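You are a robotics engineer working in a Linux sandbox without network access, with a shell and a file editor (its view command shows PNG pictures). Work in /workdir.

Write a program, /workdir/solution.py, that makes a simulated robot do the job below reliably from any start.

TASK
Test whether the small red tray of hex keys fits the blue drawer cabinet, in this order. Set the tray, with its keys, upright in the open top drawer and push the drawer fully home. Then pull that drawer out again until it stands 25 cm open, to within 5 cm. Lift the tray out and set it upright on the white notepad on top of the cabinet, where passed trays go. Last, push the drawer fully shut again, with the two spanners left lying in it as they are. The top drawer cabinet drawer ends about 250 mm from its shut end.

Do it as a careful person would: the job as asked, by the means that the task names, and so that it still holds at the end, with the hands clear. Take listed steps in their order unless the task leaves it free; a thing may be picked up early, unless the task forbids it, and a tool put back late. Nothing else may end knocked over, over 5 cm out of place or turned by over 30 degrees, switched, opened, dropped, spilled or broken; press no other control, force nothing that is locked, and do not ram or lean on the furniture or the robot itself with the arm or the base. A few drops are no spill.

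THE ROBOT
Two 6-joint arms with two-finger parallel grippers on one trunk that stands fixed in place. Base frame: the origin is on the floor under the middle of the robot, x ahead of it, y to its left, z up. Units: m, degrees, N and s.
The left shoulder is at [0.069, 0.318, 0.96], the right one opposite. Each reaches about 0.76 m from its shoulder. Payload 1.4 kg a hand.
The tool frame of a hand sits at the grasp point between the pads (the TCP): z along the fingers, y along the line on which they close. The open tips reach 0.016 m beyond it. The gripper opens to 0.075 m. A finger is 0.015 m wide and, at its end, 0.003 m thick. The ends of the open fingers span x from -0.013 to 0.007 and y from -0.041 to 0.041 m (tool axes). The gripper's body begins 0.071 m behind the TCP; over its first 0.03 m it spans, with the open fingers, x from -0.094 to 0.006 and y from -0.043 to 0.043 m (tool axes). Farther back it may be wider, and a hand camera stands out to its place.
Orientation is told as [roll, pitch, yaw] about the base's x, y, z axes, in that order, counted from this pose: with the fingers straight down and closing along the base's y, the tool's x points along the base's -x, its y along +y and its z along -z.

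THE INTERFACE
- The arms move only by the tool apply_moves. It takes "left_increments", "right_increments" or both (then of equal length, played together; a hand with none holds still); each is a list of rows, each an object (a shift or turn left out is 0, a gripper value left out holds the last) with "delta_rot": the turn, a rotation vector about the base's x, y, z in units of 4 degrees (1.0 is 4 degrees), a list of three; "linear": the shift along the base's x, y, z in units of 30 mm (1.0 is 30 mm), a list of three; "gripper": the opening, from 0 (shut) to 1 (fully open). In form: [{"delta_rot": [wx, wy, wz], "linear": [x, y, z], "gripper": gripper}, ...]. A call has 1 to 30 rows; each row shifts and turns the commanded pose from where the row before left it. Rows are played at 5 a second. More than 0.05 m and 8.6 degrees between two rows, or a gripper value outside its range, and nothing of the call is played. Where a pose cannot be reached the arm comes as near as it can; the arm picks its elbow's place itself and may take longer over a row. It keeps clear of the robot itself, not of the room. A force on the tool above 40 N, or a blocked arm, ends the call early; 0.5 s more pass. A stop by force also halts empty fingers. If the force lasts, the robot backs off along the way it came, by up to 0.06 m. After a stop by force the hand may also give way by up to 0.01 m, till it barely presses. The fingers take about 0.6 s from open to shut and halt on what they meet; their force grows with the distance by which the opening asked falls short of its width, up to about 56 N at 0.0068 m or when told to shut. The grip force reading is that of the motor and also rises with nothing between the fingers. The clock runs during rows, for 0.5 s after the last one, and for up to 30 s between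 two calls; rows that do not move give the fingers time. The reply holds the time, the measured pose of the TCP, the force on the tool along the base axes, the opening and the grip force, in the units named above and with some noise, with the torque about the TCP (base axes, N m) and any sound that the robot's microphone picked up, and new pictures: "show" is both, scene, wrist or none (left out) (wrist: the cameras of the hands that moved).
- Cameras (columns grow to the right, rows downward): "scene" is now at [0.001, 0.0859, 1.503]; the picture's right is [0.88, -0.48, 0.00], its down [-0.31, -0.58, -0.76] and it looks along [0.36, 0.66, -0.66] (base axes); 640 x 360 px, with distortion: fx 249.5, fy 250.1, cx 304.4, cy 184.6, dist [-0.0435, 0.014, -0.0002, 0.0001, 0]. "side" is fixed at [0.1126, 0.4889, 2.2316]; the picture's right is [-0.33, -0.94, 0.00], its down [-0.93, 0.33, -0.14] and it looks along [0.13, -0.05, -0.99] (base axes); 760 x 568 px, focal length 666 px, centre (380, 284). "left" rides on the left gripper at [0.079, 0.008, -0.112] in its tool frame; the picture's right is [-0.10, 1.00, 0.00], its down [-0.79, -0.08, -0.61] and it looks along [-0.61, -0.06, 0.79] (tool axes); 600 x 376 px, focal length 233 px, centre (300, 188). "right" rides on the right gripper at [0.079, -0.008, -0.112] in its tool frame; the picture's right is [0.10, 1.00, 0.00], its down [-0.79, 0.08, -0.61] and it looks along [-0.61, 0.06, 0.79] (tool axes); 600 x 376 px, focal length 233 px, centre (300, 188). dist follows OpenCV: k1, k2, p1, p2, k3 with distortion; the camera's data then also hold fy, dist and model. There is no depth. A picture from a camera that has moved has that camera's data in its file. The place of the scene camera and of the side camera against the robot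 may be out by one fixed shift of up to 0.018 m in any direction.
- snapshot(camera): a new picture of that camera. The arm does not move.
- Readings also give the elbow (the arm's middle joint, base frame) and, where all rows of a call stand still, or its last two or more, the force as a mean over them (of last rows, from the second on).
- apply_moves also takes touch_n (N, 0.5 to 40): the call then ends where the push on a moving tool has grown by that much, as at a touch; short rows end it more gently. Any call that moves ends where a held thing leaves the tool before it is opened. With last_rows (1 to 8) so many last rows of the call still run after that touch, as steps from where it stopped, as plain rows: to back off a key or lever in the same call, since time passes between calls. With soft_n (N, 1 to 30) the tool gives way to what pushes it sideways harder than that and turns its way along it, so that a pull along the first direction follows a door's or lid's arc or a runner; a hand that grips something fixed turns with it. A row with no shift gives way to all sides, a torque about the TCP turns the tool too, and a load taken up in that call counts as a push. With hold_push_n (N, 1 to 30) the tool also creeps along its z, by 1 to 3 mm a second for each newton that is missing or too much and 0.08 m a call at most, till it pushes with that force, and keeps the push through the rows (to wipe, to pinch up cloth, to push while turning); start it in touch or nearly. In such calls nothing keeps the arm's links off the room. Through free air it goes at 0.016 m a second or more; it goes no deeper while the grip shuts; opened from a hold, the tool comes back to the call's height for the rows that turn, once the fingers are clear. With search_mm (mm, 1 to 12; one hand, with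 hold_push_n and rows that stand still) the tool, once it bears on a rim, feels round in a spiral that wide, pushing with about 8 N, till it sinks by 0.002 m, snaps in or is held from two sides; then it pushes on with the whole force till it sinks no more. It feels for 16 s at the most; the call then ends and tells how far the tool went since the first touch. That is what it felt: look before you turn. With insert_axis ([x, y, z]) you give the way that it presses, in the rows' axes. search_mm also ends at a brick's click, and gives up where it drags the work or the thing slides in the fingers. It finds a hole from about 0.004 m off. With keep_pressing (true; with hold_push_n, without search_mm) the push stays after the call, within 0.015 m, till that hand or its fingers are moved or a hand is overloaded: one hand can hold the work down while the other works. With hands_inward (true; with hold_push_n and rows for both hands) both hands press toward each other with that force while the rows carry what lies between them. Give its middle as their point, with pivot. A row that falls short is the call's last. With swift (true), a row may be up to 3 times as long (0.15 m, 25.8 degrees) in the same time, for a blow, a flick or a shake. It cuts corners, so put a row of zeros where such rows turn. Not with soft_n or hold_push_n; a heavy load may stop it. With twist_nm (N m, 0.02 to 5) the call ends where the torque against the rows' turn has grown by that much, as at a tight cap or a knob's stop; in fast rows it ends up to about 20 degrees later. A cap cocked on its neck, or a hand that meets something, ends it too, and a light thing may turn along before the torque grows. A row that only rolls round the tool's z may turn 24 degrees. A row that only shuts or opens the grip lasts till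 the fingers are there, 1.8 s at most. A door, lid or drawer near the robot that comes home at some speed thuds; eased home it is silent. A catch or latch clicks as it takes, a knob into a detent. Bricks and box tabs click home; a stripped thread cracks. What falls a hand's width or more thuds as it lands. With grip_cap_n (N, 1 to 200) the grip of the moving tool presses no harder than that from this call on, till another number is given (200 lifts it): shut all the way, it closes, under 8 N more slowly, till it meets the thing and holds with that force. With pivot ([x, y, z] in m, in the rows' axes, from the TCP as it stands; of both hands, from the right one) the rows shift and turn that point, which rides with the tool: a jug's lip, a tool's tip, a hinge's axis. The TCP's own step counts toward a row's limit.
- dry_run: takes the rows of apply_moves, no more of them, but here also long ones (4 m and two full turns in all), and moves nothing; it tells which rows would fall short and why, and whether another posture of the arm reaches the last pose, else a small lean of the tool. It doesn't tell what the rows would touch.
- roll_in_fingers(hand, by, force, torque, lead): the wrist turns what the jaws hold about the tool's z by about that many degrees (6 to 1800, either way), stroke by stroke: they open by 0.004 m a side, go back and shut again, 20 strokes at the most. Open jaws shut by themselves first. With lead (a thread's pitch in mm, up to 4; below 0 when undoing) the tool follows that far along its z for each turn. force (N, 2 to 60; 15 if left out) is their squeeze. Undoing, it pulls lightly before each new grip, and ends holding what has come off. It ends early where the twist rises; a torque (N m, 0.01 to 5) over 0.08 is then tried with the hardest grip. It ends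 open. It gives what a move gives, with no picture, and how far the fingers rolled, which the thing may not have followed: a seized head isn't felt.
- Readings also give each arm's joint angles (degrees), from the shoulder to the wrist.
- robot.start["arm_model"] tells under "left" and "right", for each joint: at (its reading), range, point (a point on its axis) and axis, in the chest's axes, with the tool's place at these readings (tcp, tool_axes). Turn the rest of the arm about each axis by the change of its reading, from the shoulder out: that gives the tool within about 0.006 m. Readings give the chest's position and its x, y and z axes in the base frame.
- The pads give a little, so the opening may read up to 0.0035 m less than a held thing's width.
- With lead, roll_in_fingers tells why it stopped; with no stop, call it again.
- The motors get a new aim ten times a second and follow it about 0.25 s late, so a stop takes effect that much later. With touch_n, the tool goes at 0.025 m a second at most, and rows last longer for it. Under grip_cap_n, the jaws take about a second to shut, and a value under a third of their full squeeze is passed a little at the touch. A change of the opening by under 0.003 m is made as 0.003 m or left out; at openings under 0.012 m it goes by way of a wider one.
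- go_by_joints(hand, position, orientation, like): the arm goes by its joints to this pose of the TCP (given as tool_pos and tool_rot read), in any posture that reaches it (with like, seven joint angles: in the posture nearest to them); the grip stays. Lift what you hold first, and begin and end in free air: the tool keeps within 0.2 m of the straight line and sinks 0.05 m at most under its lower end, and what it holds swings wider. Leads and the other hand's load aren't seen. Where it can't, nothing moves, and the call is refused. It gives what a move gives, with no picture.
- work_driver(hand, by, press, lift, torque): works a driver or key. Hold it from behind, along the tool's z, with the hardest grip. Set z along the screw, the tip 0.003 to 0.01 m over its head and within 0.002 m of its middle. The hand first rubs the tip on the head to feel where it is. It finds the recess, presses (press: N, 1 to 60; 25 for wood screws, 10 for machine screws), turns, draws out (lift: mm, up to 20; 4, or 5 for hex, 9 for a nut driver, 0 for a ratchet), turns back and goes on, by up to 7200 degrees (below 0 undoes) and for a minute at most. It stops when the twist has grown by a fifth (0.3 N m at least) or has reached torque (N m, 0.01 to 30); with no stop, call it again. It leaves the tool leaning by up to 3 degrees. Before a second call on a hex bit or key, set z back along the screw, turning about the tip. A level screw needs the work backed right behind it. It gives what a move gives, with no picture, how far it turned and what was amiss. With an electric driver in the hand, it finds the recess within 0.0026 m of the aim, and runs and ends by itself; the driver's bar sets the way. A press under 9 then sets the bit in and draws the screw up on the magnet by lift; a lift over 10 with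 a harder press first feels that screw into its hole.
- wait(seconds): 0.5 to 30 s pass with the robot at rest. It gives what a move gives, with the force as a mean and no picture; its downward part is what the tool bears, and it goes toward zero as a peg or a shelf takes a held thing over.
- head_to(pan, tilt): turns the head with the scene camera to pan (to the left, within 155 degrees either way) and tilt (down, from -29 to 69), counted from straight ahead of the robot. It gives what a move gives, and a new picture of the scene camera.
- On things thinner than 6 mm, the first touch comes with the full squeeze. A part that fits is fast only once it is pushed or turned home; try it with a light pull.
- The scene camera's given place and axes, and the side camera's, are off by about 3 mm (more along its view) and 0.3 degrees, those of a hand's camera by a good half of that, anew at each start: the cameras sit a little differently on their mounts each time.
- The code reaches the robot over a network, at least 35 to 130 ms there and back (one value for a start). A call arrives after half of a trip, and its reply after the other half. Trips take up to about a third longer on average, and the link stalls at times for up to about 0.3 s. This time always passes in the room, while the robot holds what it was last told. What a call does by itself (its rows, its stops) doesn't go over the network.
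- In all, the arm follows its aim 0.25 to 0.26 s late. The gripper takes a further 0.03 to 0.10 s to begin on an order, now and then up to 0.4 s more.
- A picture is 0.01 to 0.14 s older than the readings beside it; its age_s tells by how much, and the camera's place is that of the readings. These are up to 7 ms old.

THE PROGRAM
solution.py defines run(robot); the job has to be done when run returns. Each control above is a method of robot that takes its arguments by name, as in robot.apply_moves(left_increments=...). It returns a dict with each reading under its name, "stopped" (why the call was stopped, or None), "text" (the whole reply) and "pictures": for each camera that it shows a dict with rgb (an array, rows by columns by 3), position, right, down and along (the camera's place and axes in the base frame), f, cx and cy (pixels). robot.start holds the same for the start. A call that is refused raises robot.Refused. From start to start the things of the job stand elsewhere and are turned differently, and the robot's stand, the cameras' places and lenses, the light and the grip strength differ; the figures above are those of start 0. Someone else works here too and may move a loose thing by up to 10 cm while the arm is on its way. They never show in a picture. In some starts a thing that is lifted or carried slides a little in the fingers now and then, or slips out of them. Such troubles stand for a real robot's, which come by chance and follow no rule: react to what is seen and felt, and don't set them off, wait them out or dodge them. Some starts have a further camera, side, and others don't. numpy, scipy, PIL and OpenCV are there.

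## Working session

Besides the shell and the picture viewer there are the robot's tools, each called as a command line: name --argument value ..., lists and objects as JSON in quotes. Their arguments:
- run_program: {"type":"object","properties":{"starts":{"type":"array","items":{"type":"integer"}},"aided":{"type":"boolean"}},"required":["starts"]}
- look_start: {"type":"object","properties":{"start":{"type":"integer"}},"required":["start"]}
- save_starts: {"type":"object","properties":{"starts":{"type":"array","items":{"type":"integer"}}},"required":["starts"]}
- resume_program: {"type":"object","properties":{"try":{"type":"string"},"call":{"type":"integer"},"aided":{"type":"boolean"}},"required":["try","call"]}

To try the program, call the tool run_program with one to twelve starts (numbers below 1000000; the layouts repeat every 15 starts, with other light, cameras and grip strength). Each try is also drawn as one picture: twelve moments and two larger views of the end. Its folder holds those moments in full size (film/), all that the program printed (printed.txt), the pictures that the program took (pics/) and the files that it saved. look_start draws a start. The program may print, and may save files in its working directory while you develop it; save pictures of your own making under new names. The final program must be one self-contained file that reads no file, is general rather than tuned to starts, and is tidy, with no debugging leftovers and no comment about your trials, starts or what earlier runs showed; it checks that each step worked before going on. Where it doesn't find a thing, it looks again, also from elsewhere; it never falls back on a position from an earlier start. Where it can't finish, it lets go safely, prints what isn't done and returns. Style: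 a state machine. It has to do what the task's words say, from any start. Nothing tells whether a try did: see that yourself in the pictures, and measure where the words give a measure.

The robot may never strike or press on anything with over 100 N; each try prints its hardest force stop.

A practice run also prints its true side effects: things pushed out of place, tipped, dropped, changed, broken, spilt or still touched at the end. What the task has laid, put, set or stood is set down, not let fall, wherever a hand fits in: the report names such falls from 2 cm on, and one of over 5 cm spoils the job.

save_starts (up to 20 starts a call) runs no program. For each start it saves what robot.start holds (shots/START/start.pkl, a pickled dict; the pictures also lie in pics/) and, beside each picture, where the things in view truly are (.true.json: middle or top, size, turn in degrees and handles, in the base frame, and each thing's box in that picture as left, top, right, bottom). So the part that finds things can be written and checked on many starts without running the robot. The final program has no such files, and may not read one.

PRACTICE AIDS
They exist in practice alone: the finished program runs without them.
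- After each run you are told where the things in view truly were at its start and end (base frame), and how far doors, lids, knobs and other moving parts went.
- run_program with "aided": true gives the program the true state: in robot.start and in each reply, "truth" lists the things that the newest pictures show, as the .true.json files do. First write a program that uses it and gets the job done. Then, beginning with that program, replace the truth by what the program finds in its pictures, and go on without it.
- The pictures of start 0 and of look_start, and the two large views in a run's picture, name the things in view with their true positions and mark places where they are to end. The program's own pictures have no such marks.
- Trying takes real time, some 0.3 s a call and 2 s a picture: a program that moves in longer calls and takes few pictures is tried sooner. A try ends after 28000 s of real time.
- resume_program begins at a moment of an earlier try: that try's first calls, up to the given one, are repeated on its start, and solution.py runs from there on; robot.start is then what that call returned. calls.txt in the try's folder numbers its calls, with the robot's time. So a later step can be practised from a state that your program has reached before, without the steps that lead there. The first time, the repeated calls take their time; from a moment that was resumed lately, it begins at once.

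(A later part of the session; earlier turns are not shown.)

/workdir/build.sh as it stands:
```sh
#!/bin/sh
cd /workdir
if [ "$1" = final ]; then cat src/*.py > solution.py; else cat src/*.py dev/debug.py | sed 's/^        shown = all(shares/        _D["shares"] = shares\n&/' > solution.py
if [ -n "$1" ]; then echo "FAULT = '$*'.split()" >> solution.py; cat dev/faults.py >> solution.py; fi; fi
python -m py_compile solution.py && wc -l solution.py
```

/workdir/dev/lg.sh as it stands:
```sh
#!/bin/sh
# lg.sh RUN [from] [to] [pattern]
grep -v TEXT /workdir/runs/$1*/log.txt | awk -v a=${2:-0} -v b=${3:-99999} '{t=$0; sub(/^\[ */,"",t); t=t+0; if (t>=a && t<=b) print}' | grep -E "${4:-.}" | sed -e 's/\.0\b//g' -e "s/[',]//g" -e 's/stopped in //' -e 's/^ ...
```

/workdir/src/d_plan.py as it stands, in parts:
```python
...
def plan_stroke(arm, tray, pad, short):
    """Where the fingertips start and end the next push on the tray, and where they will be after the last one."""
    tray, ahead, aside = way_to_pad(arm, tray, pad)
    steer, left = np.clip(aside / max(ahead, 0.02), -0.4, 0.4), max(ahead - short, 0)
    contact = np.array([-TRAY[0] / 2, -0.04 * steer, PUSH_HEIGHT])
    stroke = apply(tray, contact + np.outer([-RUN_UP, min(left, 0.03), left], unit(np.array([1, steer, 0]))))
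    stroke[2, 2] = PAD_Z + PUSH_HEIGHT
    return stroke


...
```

```bash
cd /workdir && cat > dev/t_nudge.py <<'E'
import re,glob,sys,numpy as np
def tr(l):
    m=re.search(r'tray \[([^\]]*)\] y(\S+) t(\S+) err\[([^\]]*)\] (\S+) T(\S+)',l)
    p=np.array(eval(m[1]));e=np.array(eval(m[4]));return p-e,float(m[2])-float(m[5]),m[6]
def pd(l):
    m=re.search(r'pad \[([^\]]*)\] y(\S+) t(\S+) err\[([^\]]*)\]',l);return np.array(eval(m[1]))-np.array(eval(m[4])),float(m[2])
for r in sorted(sum((glob.glob(f'runs/{a}_start*') for a in sys.argv[1:]),[])):
    last=None;tips=[]
    for l in open(r+'/log.txt'):
        if '>> ' in l: last=None
        if ' tip ' in l: tips.append(np.array(eval(re.search(r'tip (\[[^\]]*\])',l)[1])))
        if "W ['tray', 'pad']" in l:
            if last and len(tips)>=3:
                (a,ya,Ta),(b,yb,T)=tr(last),tr(l);p,yp=pd(l)
                c,s=np.cos(np.radians(ya)),np.sin(np.radians(ya));R=np.array([[c,s],[-s,c]])
                if (R@(a-tips[-3])[:2])[0]<0: R=-R
                f=lambda v:'(%4.0f %4.0f)'%tuple(R@v[:2])
                print(f'{r[5:]:12s}','pad at',f(p-a),'from',f(tips[-3]-a),'to',f(tips[-2]-a),'moved',f(b-a),'turned %3.0f'%((yb-ya+90)%180-90),'T',Ta,T,'left',f(p-b))
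            last=l;tips=[]
E
python dev/t_nudge.py 013 014 015 016
```

```text
013_start11  pad at (  35   -0) from ( -75   -8) to ( -34  -10) moved (  29   -0) turned   1 T 0 0 left (   6   -0)
013_start14  pad at (  70   -0) from ( -72  -11) to ( -34  -10) moved (  28    3) turned   1 T 7 0 left (  42   -4)
013_start14  pad at (  42   -4) from ( -73   -5) to ( -32   -8) moved (  29   -0) turned   0 T 0 0 left (  13   -4)
013_start14  pad at (  13   -4) from ( -73    1) to ( -49   -3) moved (  12   -0) turned   0 T 0 0 left (   2   -4)
013_start19  pad at (  49    2) from ( -71    7) to ( -32   10) moved (  29    2) turned   2 T 0 0 left (  20    1)
013_start19  pad at (  20    0) from ( -73   10) to ( -40   11) moved (  20    1) turned   0 T 0 0 left (   0   -0)
013_start20  pad at (  68    1) from ( -73    1) to ( -32    4) moved (  30    2) turned   3 T 6 0 left (  37   -1)
013_start20  pad at (  38   -3) from ( -73   11) to ( -33    7) moved (  31    0) turned   0 T 0 0 left (   8   -3)
013_start20  pad at (   7   -3) from ( -73   11) to ( -54    9) moved (   9   -1) turned  -1 T 0 0 left (  -1   -2)
013_start21  pad at (  81    1) from ( -75  -11) to ( -33  -11) moved (  31    0) turned   0 T 0 0 left (  50    1)
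013_start21  pad at (  50    1) from ( -75  -11) to ( -35  -10) moved (  31    0) turned   0 T 0 0 left (  19    1)
013_start21  pad at (  18    0) from ( -75  -14) to ( -44  -10) moved (  19   -0) turned   1 T 0 0 left (  -1    1)
013_start22  pad at (  56   -2) from ( -69    6) to ( -31    6) moved (  32    0) turned   1 T 1 0 left (  24   -2)
013_start22  pad at (  24   -3) from ( -72   12) to ( -38    9) moved (  25    1) turned   0 T 0 0 left (  -1   -4)
013_start4   pad at (  48    3) from ( -71    4) to ( -31   10) moved (  30    1) turned   4 T 0 0 left (  19    2)
013_start4   pad at (  19    1) from ( -73    7) to ( -41   11) moved (  19    1) turned  -1 T 0 0 left (   1    0)
013_start7   pad at (  53    1) from ( -70    3) to ( -30    7) moved (  32    2) turned   4 T 1 0 left (  21   -1)
013_start7   pad at (  21   -2) from ( -72   10) to ( -41    8) moved (  21   -1) turned   0 T 0 0 left (   0   -1)
014_start31  pad at (  35    2) from ( -71   -1) to ( -33    6) moved (  29    3) turned   5 T 0 0 left (   6   -1)
014_start33  pad at (  81    2) from ( -74    6) to ( -35    9) moved (  27    4) turned  -1 T 5 7 left (  54   -2)
014_start33  pad at (  55   -1) from ( -58   -7) to ( -20    1) moved (  42    9) turned  12 T 7 0 left (  13  -10)
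014_start33  pad at (  10  -12) from ( -72   29) to ( -51   21) moved (  11   -2) turned  -4 T 0 0 left (  -0  -10)
014_start34  pad at (  54    2) from ( -71    5) to ( -32    9) moved (  30    2) turned   3 T 0 0 left (  24    1)
014_start34  pad at (  23   -1) from ( -72   10) to ( -37   10) moved (  25   -0) turned   0 T 0 0 left (  -2   -1)
014_start35  pad at (  69    1) from ( -74    1) to ( -32    4) moved (  31    2) turned   3 T 6 0 left (  38   -1)
014_start35  pad at (  38   -2) from ( -73    9) to ( -32    9) moved (  31   -1) turned  -1 T 0 0 left (   7   -1)
014_start35  pad at (   8   -2) from ( -74   10) to ( -54    8) moved (   9   -0) turned   0 T 0 0 left (  -2   -2)
014_start36  pad at (  84   -0) from ( -73  -12) to ( -33  -11) moved (  33   -1) turned   0 T 7 0 left (  52    1)
014_start36  pad at (  52    1) from ( -73  -13) to ( -33  -10) moved (  34   -1) turned   0 T 0 0 left (  19    2)
014_start36  pad at (  19    2) from ( -75  -13) to ( -44  -11) moved (  22   -0) turned   0 T 0 0 left (  -2    2)
014_start37  pad at (  48   -5) from ( -75   -6) to ( -34   -8) moved (  30    1) turned  -2 T 1 0 left (  18   -6)
014_start37  pad at (  18   -5) from ( -73    3) to ( -44   -5) moved (  19   -1) turned   0 T 0 0 left (  -0   -4)
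014_start39  pad at (  89    1) from ( -74   10) to ( -36    9) moved (  30   -7) turned   4 T 5 6 left (  59    8)
014_start39  pad at (  61    4) from ( -72    8) to ( -33   10) moved (  32  -10) turned  -5 T 6 0 left (  29   14)
014_start39  pad at (  27   16) from ( -74  -13) to ( -36    4) moved (  29    1) turned   3 T 0 0 left (  -2   15)
014_start41  pad at (  36    3) from ( -74  -14) to ( -33  -11) moved (  29    2) turned   4 T 0 0 left (   7    1)
015_start14  pad at (  95    4) from ( -73  -14) to ( -34  -11) moved (  25    7) turned   4 T 5 7 left (  70   -3)
015_start14  pad at (  70   -8) from ( -67   -3) to ( -25   -8) moved (  35    4) turned   0 T 7 0 left (  35  -12)
015_start14  pad at (  35  -11) from ( -73    8) to ( -33   -4) moved (  26   -0) turned  -1 T 0 0 left (   8  -11)
015_start14  pad at (   8  -11) from ( -73   11) to ( -53    4) moved (   7   -0) turned   0 T 0 0 left (   1  -10)
016_start3   pad at (  92    1) from ( -75    8) to ( -33    9) moved (  32   -4) turned   3 T 5 7 left (  60    5)
016_start3   pad at (  61    2) from ( -73    7) to ( -33    8) moved (  32   -1) turned  -2 T 7 0 left (  29    3)
016_start3   pad at (  29    5) from ( -72   -2) to ( -33    6) moved (  32    0) turned   0 T 0 0 left (  -3    4)
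016_start5   pad at (  77   -1) from ( -75   -9) to ( -34   -9) moved (  27    1) turned   1 T 5 7 left (  50   -2)
016_start5   pad at (  49   -2) from ( -69   -5) to ( -30   -5) moved (  33    3) turned   0 T 7 0 left (  16   -6)
016_start5   pad at (  17   -5) from ( -71    4) to ( -47   -2) moved (  17   -1) turned  -2 T 0 0 left (  -0   -4)
016_start9   pad at (  93   -1) from ( -74   11) to ( -33   11) moved (  29   -9) turned   4 T 4 6 left (  64    8)
016_start9   pad at (  65    4) from ( -73   13) to ( -31   11) moved (  30  -12) turned -10 T 6 0 left (  35   15)
016_start9   pad at (  32   21) from ( -73  -10) to ( -34    7) moved (  28    4) turned   5 T 0 0 left (   3   17)
```

```bash
cd /workdir && sed -i 's/-0.04 \* steer, PUSH_HEIGHT/-0.06 * steer, PUSH_HEIGHT/' src/d_plan.py && ./build.sh skew nohead drop_pad
```

```text
1637 solution.py
```

run_program --starts '[0,1,6,10]' --aided true

```text
start 0: the program ran to its end; ended at 341 s after 93 calls; force stops 0; side effects: none; picture: runs/017_start0/film.png
truly, at the start (base frame, m): hex key tray middle [0.434, 0.687, 0.969], turned -45.0 degrees; top drawer cabinet drawer inside top [0.218, 0.784, 0.837], turned -45.0 degrees; top drawer cabinet drawer middle [0.152, 0.718, 0.863], slid to 0.25 (shut 0.0, open 0.375); notepad middle [0.301, 0.895, 0.964], turned -91.0 degrees; adjustable spanner middle [0.079, 0.744, 0.845], turned -57.0 degrees; spanner middle [0.247, 0.82, 0.841], turned -13.0 degrees; 6 mm hex key middle [0.433, 0.683, 0.967], turned -45.0 degrees; 5 mm hex key middle [0.435, 0.693, 0.966], turned -45.0 degrees; 4 mm hex key middle [0.436, 0.703, 0.966], turned -45.0 degrees; second drawer cabinet drawer middle [0.329, 0.895, 0.755], slid to 0.0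 (shut 0.0, open 0.375); third drawer cabinet drawer middle [0.329, 0.895, 0.647], slid to 0.0 (shut 0.0, open 0.375); paint brush middle [0.615, 0.544, 0.868], turned 45.0 degrees
truly, at the end (base frame, m): hex key tray middle [0.457, 0.703, 0.969], turned -1.0 degrees; top drawer cabinet drawer inside top [0.218, 0.784, 0.837], turned -45.0 degrees; top drawer cabinet drawer middle [0.152, 0.718, 0.863], slid to 0.25 (shut 0.0, open 0.375); notepad middle [0.301, 0.895, 0.964], turned -91.0 degrees; adjustable spanner middle [0.079, 0.744, 0.845], turned -57.0 degrees; spanner middle [0.247, 0.82, 0.841], turned -13.0 degrees; 4 mm hex key middle [0.447, 0.716, 0.966], turned 0.0 degrees; 5 mm hex key middle [0.454, 0.708, 0.966], turned 0.0 degrees; 6 mm hex key middle [0.46, 0.7, 0.967], turned 0.0 degrees; second drawer cabinet drawer middle [0.329, 0.895, 0.755], slid to 0.0 (shut 0.0, open 0.375)
truly, parts that move: top drawer cabinet drawer slides from 0 (shut) to 375 (open) mm: 250 at the start, 250 to 250 on the way, 250 at the end; second drawer cabinet drawer slides from 0 (shut) to 375 (open) mm: 0 at the start, 0 to 0 on the way, 0 at the end; third drawer cabinet drawer slides from 0 (shut) to 375 (open) mm: 0 at the start, 0 to 0 on the way, 0 at the end; bath lid turns from 0 (shut) to 100 (open) degrees: -0 at the start, -0 to -0 on the way, -0 at the end
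While trying to find the cabinet, the tray and the notepad: the drawer cannot be seen.
While trying to find the cabinet, the tray and the notepad: the drawer cannot be seen.
While trying to find the cabinet, the tray and the notepad: the drawer cannot be seen.
While trying to find the cabinet, the tray and the notepad: the drawer cannot be seen.
While trying to find the cabinet, the tray and the notepad: the drawer cannot be seen.
While trying to find the cabinet, the tray and the notepad: the drawer cannot be seen.
While trying to find the cabinet, the tray and the notepad: the drawer cannot be seen.
Could not find the cabinet, the tray and the notepad. Not done: setting the tray in the drawer; pushing it home; pulling the drawer out; setting the tray on the notepad; shutting the drawer.
{'FOLD': 1, 'LOOK': 8, 'STOW': 1, 'PUSH': 0, 'PULL': 0, 'PASS': 0, 'NUDGE': 0, 'DONE': 0} cpu 54

start 1: the program ran to its end; ended at 269 s after 97 calls; force stops 0; side effects: none; picture: runs/017_start1/film.png
truly, at the start (base frame, m): hex key tray middle [0.579, -0.374, 0.969], turned -135.0 degrees; top drawer cabinet drawer inside top [0.643, -0.077, 0.837], turned -135.0 degrees; top drawer cabinet drawer middle [0.577, -0.011, 0.863], slid to 0.25 (shut 0.0, open 0.375); notepad middle [0.774, -0.262, 0.964], turned -170.0 degrees; paint brush middle [0.403, -0.474, 0.868], turned -45.0 degrees; blank flange middle [0.304, -0.544, 0.871], turned -135.0 degrees; 6 mm hex key middle [0.575, -0.373, 0.967], turned -135.0 degrees; 5 mm hex key middle [0.585, -0.375, 0.966], turned -135.0 degrees; 4 mm hex key middle [0.595, -0.376, 0.966], turned -135.0 degrees; adjustable spanner middle [0.603, 0.062, 0.845], turned -147.0 degrees; grease tin middle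 [0.177, -0.601, 0.877], turned -135.0 degrees; spanner middle [0.678, -0.105, 0.841], turned -103.0 degrees; bronze bush middle [0.057, -0.665, 0.87], turned -135.0 degrees
truly, at the end (base frame, m): hex key tray middle [0.48, -0.123, 0.846], turned -105.0 degrees; top drawer cabinet drawer inside top [0.643, -0.077, 0.837], turned -135.0 degrees; top drawer cabinet drawer middle [0.577, -0.011, 0.863], slid to 0.25 (shut 0.0, open 0.375); notepad middle [0.774, -0.262, 0.964], turned -170.0 degrees; 4 mm hex key middle [0.493, -0.117, 0.843], turned -105.0 degrees; 5 mm hex key middle [0.484, -0.121, 0.844], turned -105.0 degrees; 6 mm hex key middle [0.475, -0.125, 0.844], turned -105.0 degrees; adjustable spanner middle [0.603, 0.062, 0.845], turned -147.0 degrees; spanner middle [0.678, -0.105, 0.841], turned -103.0 degrees; second drawer cabinet drawer middle [0.753, -0.188, 0.755], slid to 0.0 (shut 0.0, open 0.375)
truly, parts that move: top drawer cabinet drawer slides from 0 (shut) to 375 (open) mm: 250 at the start, 250 to 250 on the way, 250 at the end; second drawer cabinet drawer slides from 0 (shut) to 375 (open) mm: 0 at the start, 0 to 0 on the way, 0 at the end; third drawer cabinet drawer slides from 0 (shut) to 375 (open) mm: 0 at the start, 0 to 0 on the way, 0 at the end; fourth drawer cabinet drawer slides from 0 (shut) to 375 (open) mm: 0 at the start, 0 to 0 on the way, 0 at the end
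While trying to set the tray in the drawer: the right arm was stopped: stopped in row 11 (right hand): the held thing left the tool; the commanded pose is now the measured one.
While trying to find the cabinet, the tray and the notepad: the tray cannot be seen.
While trying to find the cabinet, the tray and the notepad: the tray cannot be seen.
While trying to find the cabinet, the tray and the notepad: the tray cannot be seen.
While trying to find the cabinet, the tray and the notepad: the tray cannot be seen.
While trying to find the cabinet, the tray and the notepad: the tray cannot be seen.
While trying to find the cabinet, the tray and the notepad: the tray cannot be seen.
While trying to find the cabinet, the tray and the notepad: the tray cannot be seen.
Could not find the cabinet, the tray and the notepad. Not done: setting the tray in the drawer; pushing it home; pulling the drawer out; setting the tray on the notepad; shutting the drawer.
{'FOLD': 1, 'LOOK': 8, 'STOW': 2, 'PUSH': 0, 'PULL': 0, 'PASS': 0, 'NUDGE': 0, 'DONE': 0} cpu 58

start 6: the program ran to its end; ended at 209 s after 75 calls; force stops 0; side effects: none; picture: runs/017_start6/film.png
truly, at the start (base frame, m): hex key tray middle [0.557, -0.423, 0.969], turned -135.0 degrees; top drawer cabinet drawer inside top [0.643, -0.148, 0.837], turned -135.0 degrees; top drawer cabinet drawer middle [0.577, -0.082, 0.863], slid to 0.25 (shut 0.0, open 0.375); notepad middle [0.82, -0.29, 0.964], turned -60.0 degrees; blank flange middle [0.304, -0.615, 0.871], turned -135.0 degrees; grease tin middle [0.177, -0.672, 0.877], turned -135.0 degrees; paint brush middle [0.403, -0.544, 0.868], turned -45.0 degrees; bronze bush middle [0.057, -0.735, 0.87], turned -135.0 degrees;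 bronze bush middle [0.099, -0.778, 0.87], turned -135.0 degrees; bronze bush middle [0.141, -0.82, 0.87], turned -135.0 degrees; 6 mm hex key middle [0.553, -0.422, 0.967], turned -135.0 degrees; 5 mm hex key middle [0.563, -0.424, 0.966], turned -135.0 degrees; 4 mm hex key middle [0.573, -0.425, 0.966], turned -135.0 degrees; adjustable spanner middle [0.603, -0.009, 0.845], turned -147.0 degrees; measuring jug middle [0.361, -0.884, 0.932], turned 65.0 degrees; oil can middle [0.523, -0.792, 0.953], turned -125.0 degrees
truly, at the end (base frame, m): hex key tray middle [0.516, -0.166, 0.846], turned -115.0 degrees; top drawer cabinet drawer inside top [0.643, -0.148, 0.837], turned -135.0 degrees; top drawer cabinet drawer middle [0.577, -0.082, 0.863], slid to 0.25 (shut 0.0, open 0.375); notepad middle [0.82, -0.29, 0.964], turned -60.0 degrees; 5 mm hex key middle [0.522, -0.165, 0.844], turned -115.0 degrees; 6 mm hex key middle [0.512, -0.167, 0.844], turned -115.0 degrees; 4 mm hex key middle [0.532, -0.162, 0.843], turned -115.0 degrees; adjustable spanner middle [0.603, -0.009, 0.845], turned -147.0 degrees; spanner middle [0.678, -0.176, 0.841], turned -103.0 degrees
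truly, parts that move: top drawer cabinet drawer slides from 0 (shut) to 375 (open) mm: 250 at the start, 250 to 250 on the way, 250 at the end; second drawer cabinet drawer slides from 0 (shut) to 375 (open) mm: 0 at the start, 0 to 0 on the way, 0 at the end; third drawer cabinet drawer slides from 0 (shut) to 375 (open) mm: 0 at the start, 0 to 0 on the way, 0 at the end; fourth drawer cabinet drawer slides from 0 (shut) to 375 (open) mm: 0 at the start, 0 to 0 on the way, 0 at the end
While trying to find the cabinet, the tray and the notepad: the tray cannot be seen.
While trying to find the cabinet, the tray and the notepad: the tray cannot be seen.
While trying to find the cabinet, the tray and the notepad: the tray cannot be seen.
While trying to find the cabinet, the tray and the notepad: the tray cannot be seen.
While trying to find the cabinet, the tray and the notepad: the tray cannot be seen.
While trying to find the cabinet, the tray and the notepad: the tray cannot be seen.
While trying to find the cabinet, the tray and the notepad: the tray cannot be seen.
Could not find the cabinet, the tray and the notepad. Not done: setting the tray in the drawer; pushing it home; pulling the drawer out; setting the tray on the notepad; shutting the drawer.
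{'FOLD': 1, 'LOOK': 8, 'STOW': 1, 'PUSH': 0, 'PULL': 0, 'PASS': 0, 'NUDGE': 0, 'DONE': 0} cpu 50

start 10: the program ran to its end; ended at 206 s after 73 calls; force stops 1, the hardest at 40 N; side effects: none; picture: runs/017_start10/film.png
truly, at the start (base frame, m): hex key tray middle [0.569, -0.364, 0.969], turned -135.0 degrees; top drawer cabinet drawer inside top [0.643, -0.077, 0.837], turned -135.0 degrees; top drawer cabinet drawer middle [0.577, -0.011, 0.863], slid to 0.25 (shut 0.0, open 0.375); notepad middle [0.707, -0.376, 0.964], turned -43.0 degrees; paint brush middle [0.403, -0.474, 0.868], turned -45.0 degrees; blank flange middle [0.304, -0.544, 0.871], turned -135.0 degrees; 6 mm hex key middle [0.565, -0.363, 0.967], turned -135.0 degrees; 5 mm hex key middle [0.575, -0.365, 0.966], turned -135.0 degrees; 4 mm hex key middle [0.585, -0.366, 0.966], turned -135.0 degrees; adjustable spanner middle [0.603, 0.062, 0.845], turned -147.0 degrees; grease tin middle [0.177, -0.601, 0.877], turned -135.0 degrees; spanner middle [0.678, -0.105, 0.841], turned -103.0 degrees; bronze bush middle [0.057, -0.665, 0.87], turned -135.0 degrees
truly, at the end (base frame, m): hex key tray middle [0.496, -0.116, 0.846], turned -115.0 degrees; top drawer cabinet drawer inside top [0.643, -0.077, 0.837], turned -135.0 degrees; top drawer cabinet drawer middle [0.577, -0.011, 0.863], slid to 0.25 (shut 0.0, open 0.375); notepad middle [0.707, -0.376, 0.964], turned -43.0 degrees; 4 mm hex key middle [0.513, -0.113, 0.843], turned -116.0 degrees; 5 mm hex key middle [0.501, -0.114, 0.844], turned -115.0 degrees; 6 mm hex key middle [0.491, -0.117, 0.844], turned -115.0 degrees; spanner middle [0.678, -0.105, 0.841], turned -103.0 degrees;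 adjustable spanner middle [0.603, 0.062, 0.845], turned -147.0 degrees; second drawer cabinet drawer middle [0.753, -0.188, 0.755], slid to 0.0 (shut 0.0, open 0.375); paint brush middle [0.403, -0.474, 0.868], turned -45.0 degrees
truly, parts that move: top drawer cabinet drawer slides from 0 (shut) to 375 (open) mm: 250 at the start, 250 to 250 on the way, 250 at the end; second drawer cabinet drawer slides from 0 (shut) to 375 (open) mm: 0 at the start, 0 to 0 on the way, 0 at the end; third drawer cabinet drawer slides from 0 (shut) to 375 (open) mm: 0 at the start, 0 to 0 on the way, 0 at the end; fourth drawer cabinet drawer slides from 0 (shut) to 375 (open) mm: 0 at the start, 0 to 0 on the way, 0 at the end
While trying to find the cabinet, the tray and the notepad: the right arm was stopped: the rows fell short.
While trying to find the cabinet, the tray and the notepad: the right arm was stopped: stopped in row 1 (right hand): the force on the tool passed its limit at 40 N (the readings are from after the stop); the commanded pose is now the measured one.
While trying to find the cabinet, the tray and the notepad: the pad and the tray cannot be seen.
While trying to find the cabinet, the tray and the notepad: the tray cannot be seen.
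While trying to find the cabinet, the tray and the notepad: the pad and the tray cannot be seen.
While trying to find the cabinet, the tray and the notepad: the pad and the tray cannot be seen.
While trying to find the cabinet, the tray and the notepad: the pad and the tray cannot be seen.
Could not find the cabinet, the tray and the notepad. Not done: setting the tray in the drawer; pushing it home; pulling the drawer out; setting the tray on the notepad; shutting the drawer.
{'FOLD': 1, 'LOOK': 8, 'STOW': 1, 'PUSH': 0, 'PULL': 0, 'PASS': 0, 'NUDGE': 0, 'DONE': 0} cpu 42
```

```bash
cd /workdir && W=200 dev/lg.sh 017_start10 55 125 | sed 's/| pad.*open/ open/' | head -50; grep TEXT runs/017_start10/log.txt | cut -c1-400 | head -5
```

```text
[57.8] #23 r n14 tip [127.1 -107.5 842.6] lag [0.3 -0.7 -6.9] F [-0.3 -0 3.4] gap 0.063 q [15 26 107 15 -31 -40] 
[59.2] #24 r n4 tip [125.4 -106.4 843] lag [1.8 -1.6 -7.5] F [0.6 -0.8 2.2] gap 0.075 q [15 26 107 14 -32 -40] 
[62.6] #25 r n14 tip [148 -98 890.7] lag [-0.1 1 8.3] F [-1.3 0.4 -2.6] gap 0.075 q [12 19 105 25 -33 -43] 
[62.6] >> look 
[66.7] #26 r n17 tip [362.2 -9.8 1032.6] lag [3.5 -1.6 0.3] F [-1.3 2.1 -0.6] gap 0.075 q [-16 -11 104 52 -18 -24] 
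[70.7] #27 r n17 tip [568.6 -102.9 1059.5] lag [1.5 -2.7 -2.8] F [-1.6 0.4 -0.3] gap 0.075 q [-50 -45 115 70 -0 0] 
[79.4] #31 r n24 tip [125.7 18.2 1068.8] lag [52.1 -36.6 -15.6] F [21.5 -14.3 -21.9] gap 0.075 q [11 43 24 76 1 -0] 
[79.4] !! TROUBLE look the right arm was stopped: the rows fell short
[79.4] >> let_go tray [127.6 -106 837] y20 t0 err[-4 -1 -0] 0 T0  open 248.9 (250)
[79.4] >> look 
[80.9] #33 r n27 tip [134 14.4 1027.4] lag [454.7 -114.2 25.7] F [3.6 -2.9 -3.7] gap 0.075 q [11 45 28 77 0 -0] 
[80.9] !! TROUBLE look the right arm was stopped: row 1 (right hand): the force on the tool passed its limit at 40 N (the readings are from after the stop); the commanded pose is now the measured one
[80.9] >> let_go tray [127.6 -106 837] y20 t0 err[-4 -1 -0] 0 T0  open 248.9 (250)
[80.9] >> look 
[87] #34 r n27 tip [567.8 -104.4 1058.8] lag [0.7 0.7 -0.7] F [-0.9 0.4 1.9] gap 0.075 q [-50 -45 115 70 -1 -0] 
[95.4] #37 r n24 tip [127.4 16.5 1088.9] lag [48.9 -34.5 -36.3] F [-0.4 0.6 -4.2] gap 0.075 q [11 42 22 76 0 0] 
[95.4] fit012 W [cabinet] {cab: 0.01 dra: 0} open 248.9 (250) dq [-0.8 1.4 -1 6.1 -0.9 3.2]
[95.4] fit013 W [drawer] {cab: 0.01} open 295 (250) dq [-0.8 1.4 -1 6.1 -0.9 3.2]
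[95.4] fit014 W [pad] {cab: 0 pad: 0.46} pad [7.2 402 960] y88 t0 err[-159 174 0] -4 T0 | open 295 (250) dq [-0.8 1.4 -1 6.1 -0.9 3.2]
[95.4] fit015 W [pad] {cab: 0 pad: 0} pad [165.7 229.5 960] y92 t0 err[-0 2 0] -0 T0 | open 295 (250) dq [-0.8 1.4 -1 6.1 -0.9 3.2]
[95.4] fit016 W [tray] {cab: 0.01 tra: 0.56} tray [-55.8 397 965] y96 t5 err[-187 501 128] 76 T0 | open 295 (250) dq [-0.8 1.4 -1 6.1 -0.9 3.2]
[95.4] fit017 W [tray] {cab: 0.01} tray [127.6 -106 837] y20 t0 err[-4 -1 -0] 0 T0 | open 295 (250) dq [-0.8 1.4 -1 6.1 -0.9 3.2]
[95.4] fit018 W [tray] {cab: 0.01 tra: 0.54} tray [-55.8 397 970] y96 t5 err[-187 501 133] 76 T0 | open 295 (250) dq [-0.8 1.4 -1 6.1 -0.9 3.2]
[103.5] #39 r n10 tip [80 -103.9 1022.7] lag [44.5 -36.8 32.8] F [-3.3 1 2.1] gap 0.075 q [25 43 33 74 -1 -2] 
[103.5] fit019 W [cabinet] {cab: 1 dra: 1} open 249.1 (250) dq [-0.8 1.4 -0.9 6.2 -0.9 3.4]
[103.5] fit020 W [drawer] {cab: 1 dra: 1} open 247.9 (250) dq [-0.8 1.5 -0.9 6 -0.9 3.3]
[103.5] !! TROUBLE look the pad and the tray cannot be seen
[103.5] >> let_go open 247.9 (250)
[107.8] #41 r n8 tip [74 -82.6 1020.4] lag [44 -32.8 22.1] F [-2.8 0.8 1.4] gap 0.075 q [23 45 31 73 -3 -3] 
[107.8] >> look 
[114.4] #42 r n30 tip [532.8 -62.9 1033] lag [46.3 -36 24] F [1.9 1.6 2.3] gap 0.075 q [-25 -46 126 55 21 15] 
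[121.8] #45 r n21 tip [136.1 14 1023.2] lag [44.2 -35.8 31.6] F [6.8 -3.9 -6.2] gap 0.075 q [10 43 32 74 0 -0] 
[121.8] fit021 W [cabinet] {cab: 1 dra: 0.98} open 247.6 (250) dq [-0.6 2.8 -0 7.1 -0.9 3.5]
[121.8] fit022 W [drawer] {cab: 1 dra: 1} open 247.2 (250) dq [-0.6 2.9 -0 7 -0.9 3.5]
[121.8] fit023 W [pad] {cab: 1 dra: 1 pad: 0.99} pad [155.5 230 960] y92 t0 err[-11 2 -0] -0 T0 | open 246.8 (250) dq [-0.5 2.9 0 6.9 -0.9 3.5]
[  80.1]    TEXT ['stopped in row 1 (right hand): the force on the tool passed its limit at 40 N (the readings are from after the stop); the commanded pose is now the measured one']
```

```bash
cd /workdir && W=150 dev/lg.sh 017_start0 60 125 'fit|tip'| sed 's/} .*/}/' | tail -22; W=150 dev/lg.sh 017_start1 20 60 | sed 's/| pad.*//'|tail -12
```

```text
[60.8] #19 l n22 tip [169.7 48.6 968.2] lag [1.6 -0.6 6.1] F [-1 -1.6 -1.9] gap 0.0027 q [49 24 86 20 -7 -6] 
[65.7] #20 l n22 tip [176.8 42.4 969.3] lag [1.5 2.3 0.4] F [-0.6 -4.6 -1.7] gap 0.0027 q [45 26 82 26 -22 -20] 
[70.7] #21 l n22 tip [185.5 37.6 968.4] lag [0.4 2.9 2.5] F [-1.4 -4.1 -1.6] gap 0.0027 q [41 30 74 37 -35 -36] 
[72.2] #22 l n5 tip [183.8 40.9 967.5] lag [-1.6 -0.8 2.9] F [1.2 4.3 0.7] gap 0.0027 q [41 30 75 36 -35 -36] 
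[73.8] #23 l n4 tip [183.3 41.6 966.5] lag [-1.1 -1.4 4] F [0.6 5.4 1] gap 0.0176 q [41 30 76 35 -35 -36] 
[77] #24 l n13 tip [202.4 22.9 1010.8] lag [0.6 -1.7 9.3] F [-0.8 1.5 -1.4] gap 0.0176 q [38 27 70 46 -37 -38] 
[82.7] #25 l n26 tip [702 -86.2 1049.8] lag [1.7 -0.3 -3.1] F [-5.3 -3.7 -2.4] gap 0.0176 q [-8 37 56 27 -17 -18] 
[88.5] #26 l n26 tip [920.2 -548.6 1113.6] lag [1.4 -3.4 -4.1] F [-3.7 0.6 -0.7] gap 0.0176 q [-50 45 45 10 0 -0] 
[97.4] #29 l n30 tip [635.2 -38.9 1085.8] lag [-3.1 0.2 2.7] F [-2.1 -4 -2.8] gap 0.0176 q [3 44 30 50 -0 0] 
[104] #30 l n30 tip [57.1 -49.2 1068.8] lag [-2 -0.6 -0.4] F [0.6 1.1 1.2] gap 0.0176 q [66 42 21 87 -1 0] 
[104] fit009 W [cabinet] {cab: 1}
[104] fit010 W [drawer] {cab: 1}
[104] fit011 W [pad] {cab: 1 pad: 0.99}
[104] fit012 W [tray] {cab: 1 pad: 0.99 tra: 1}
[109.2] #32 l n6 tip [-9.8 -82.2 1059.7] lag [-0.8 -0.7 1.1] F [0 -0.3 1.2] gap 0.0176 q [75 44 21 88 0 0] 
[109.2] fit013 W [cabinet] {cab: 1}
[109.2] fit014 W [drawer] {cab: 1}
[109.2] fit015 W [pad] {cab: 1 pad: 1}
[109.2] fit016 W [tray] {cab: 1 pad: 1 tra: 0.98}
[117.5] #34 l n22 tip [392.5 64.4 1054] lag [1.5 0.5 1.3] F [0.1 3 1.4] gap 0.0176 q [29 45 30 59 -0 0] 
[122.4] #35 l n22 tip [777.1 -136.6 1076.3] lag [0.6 -1.7 -1.4] F [-4 -1.3 -2.6] gap 0.0176 q [-12 46 37 34 -0 -0] 
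```

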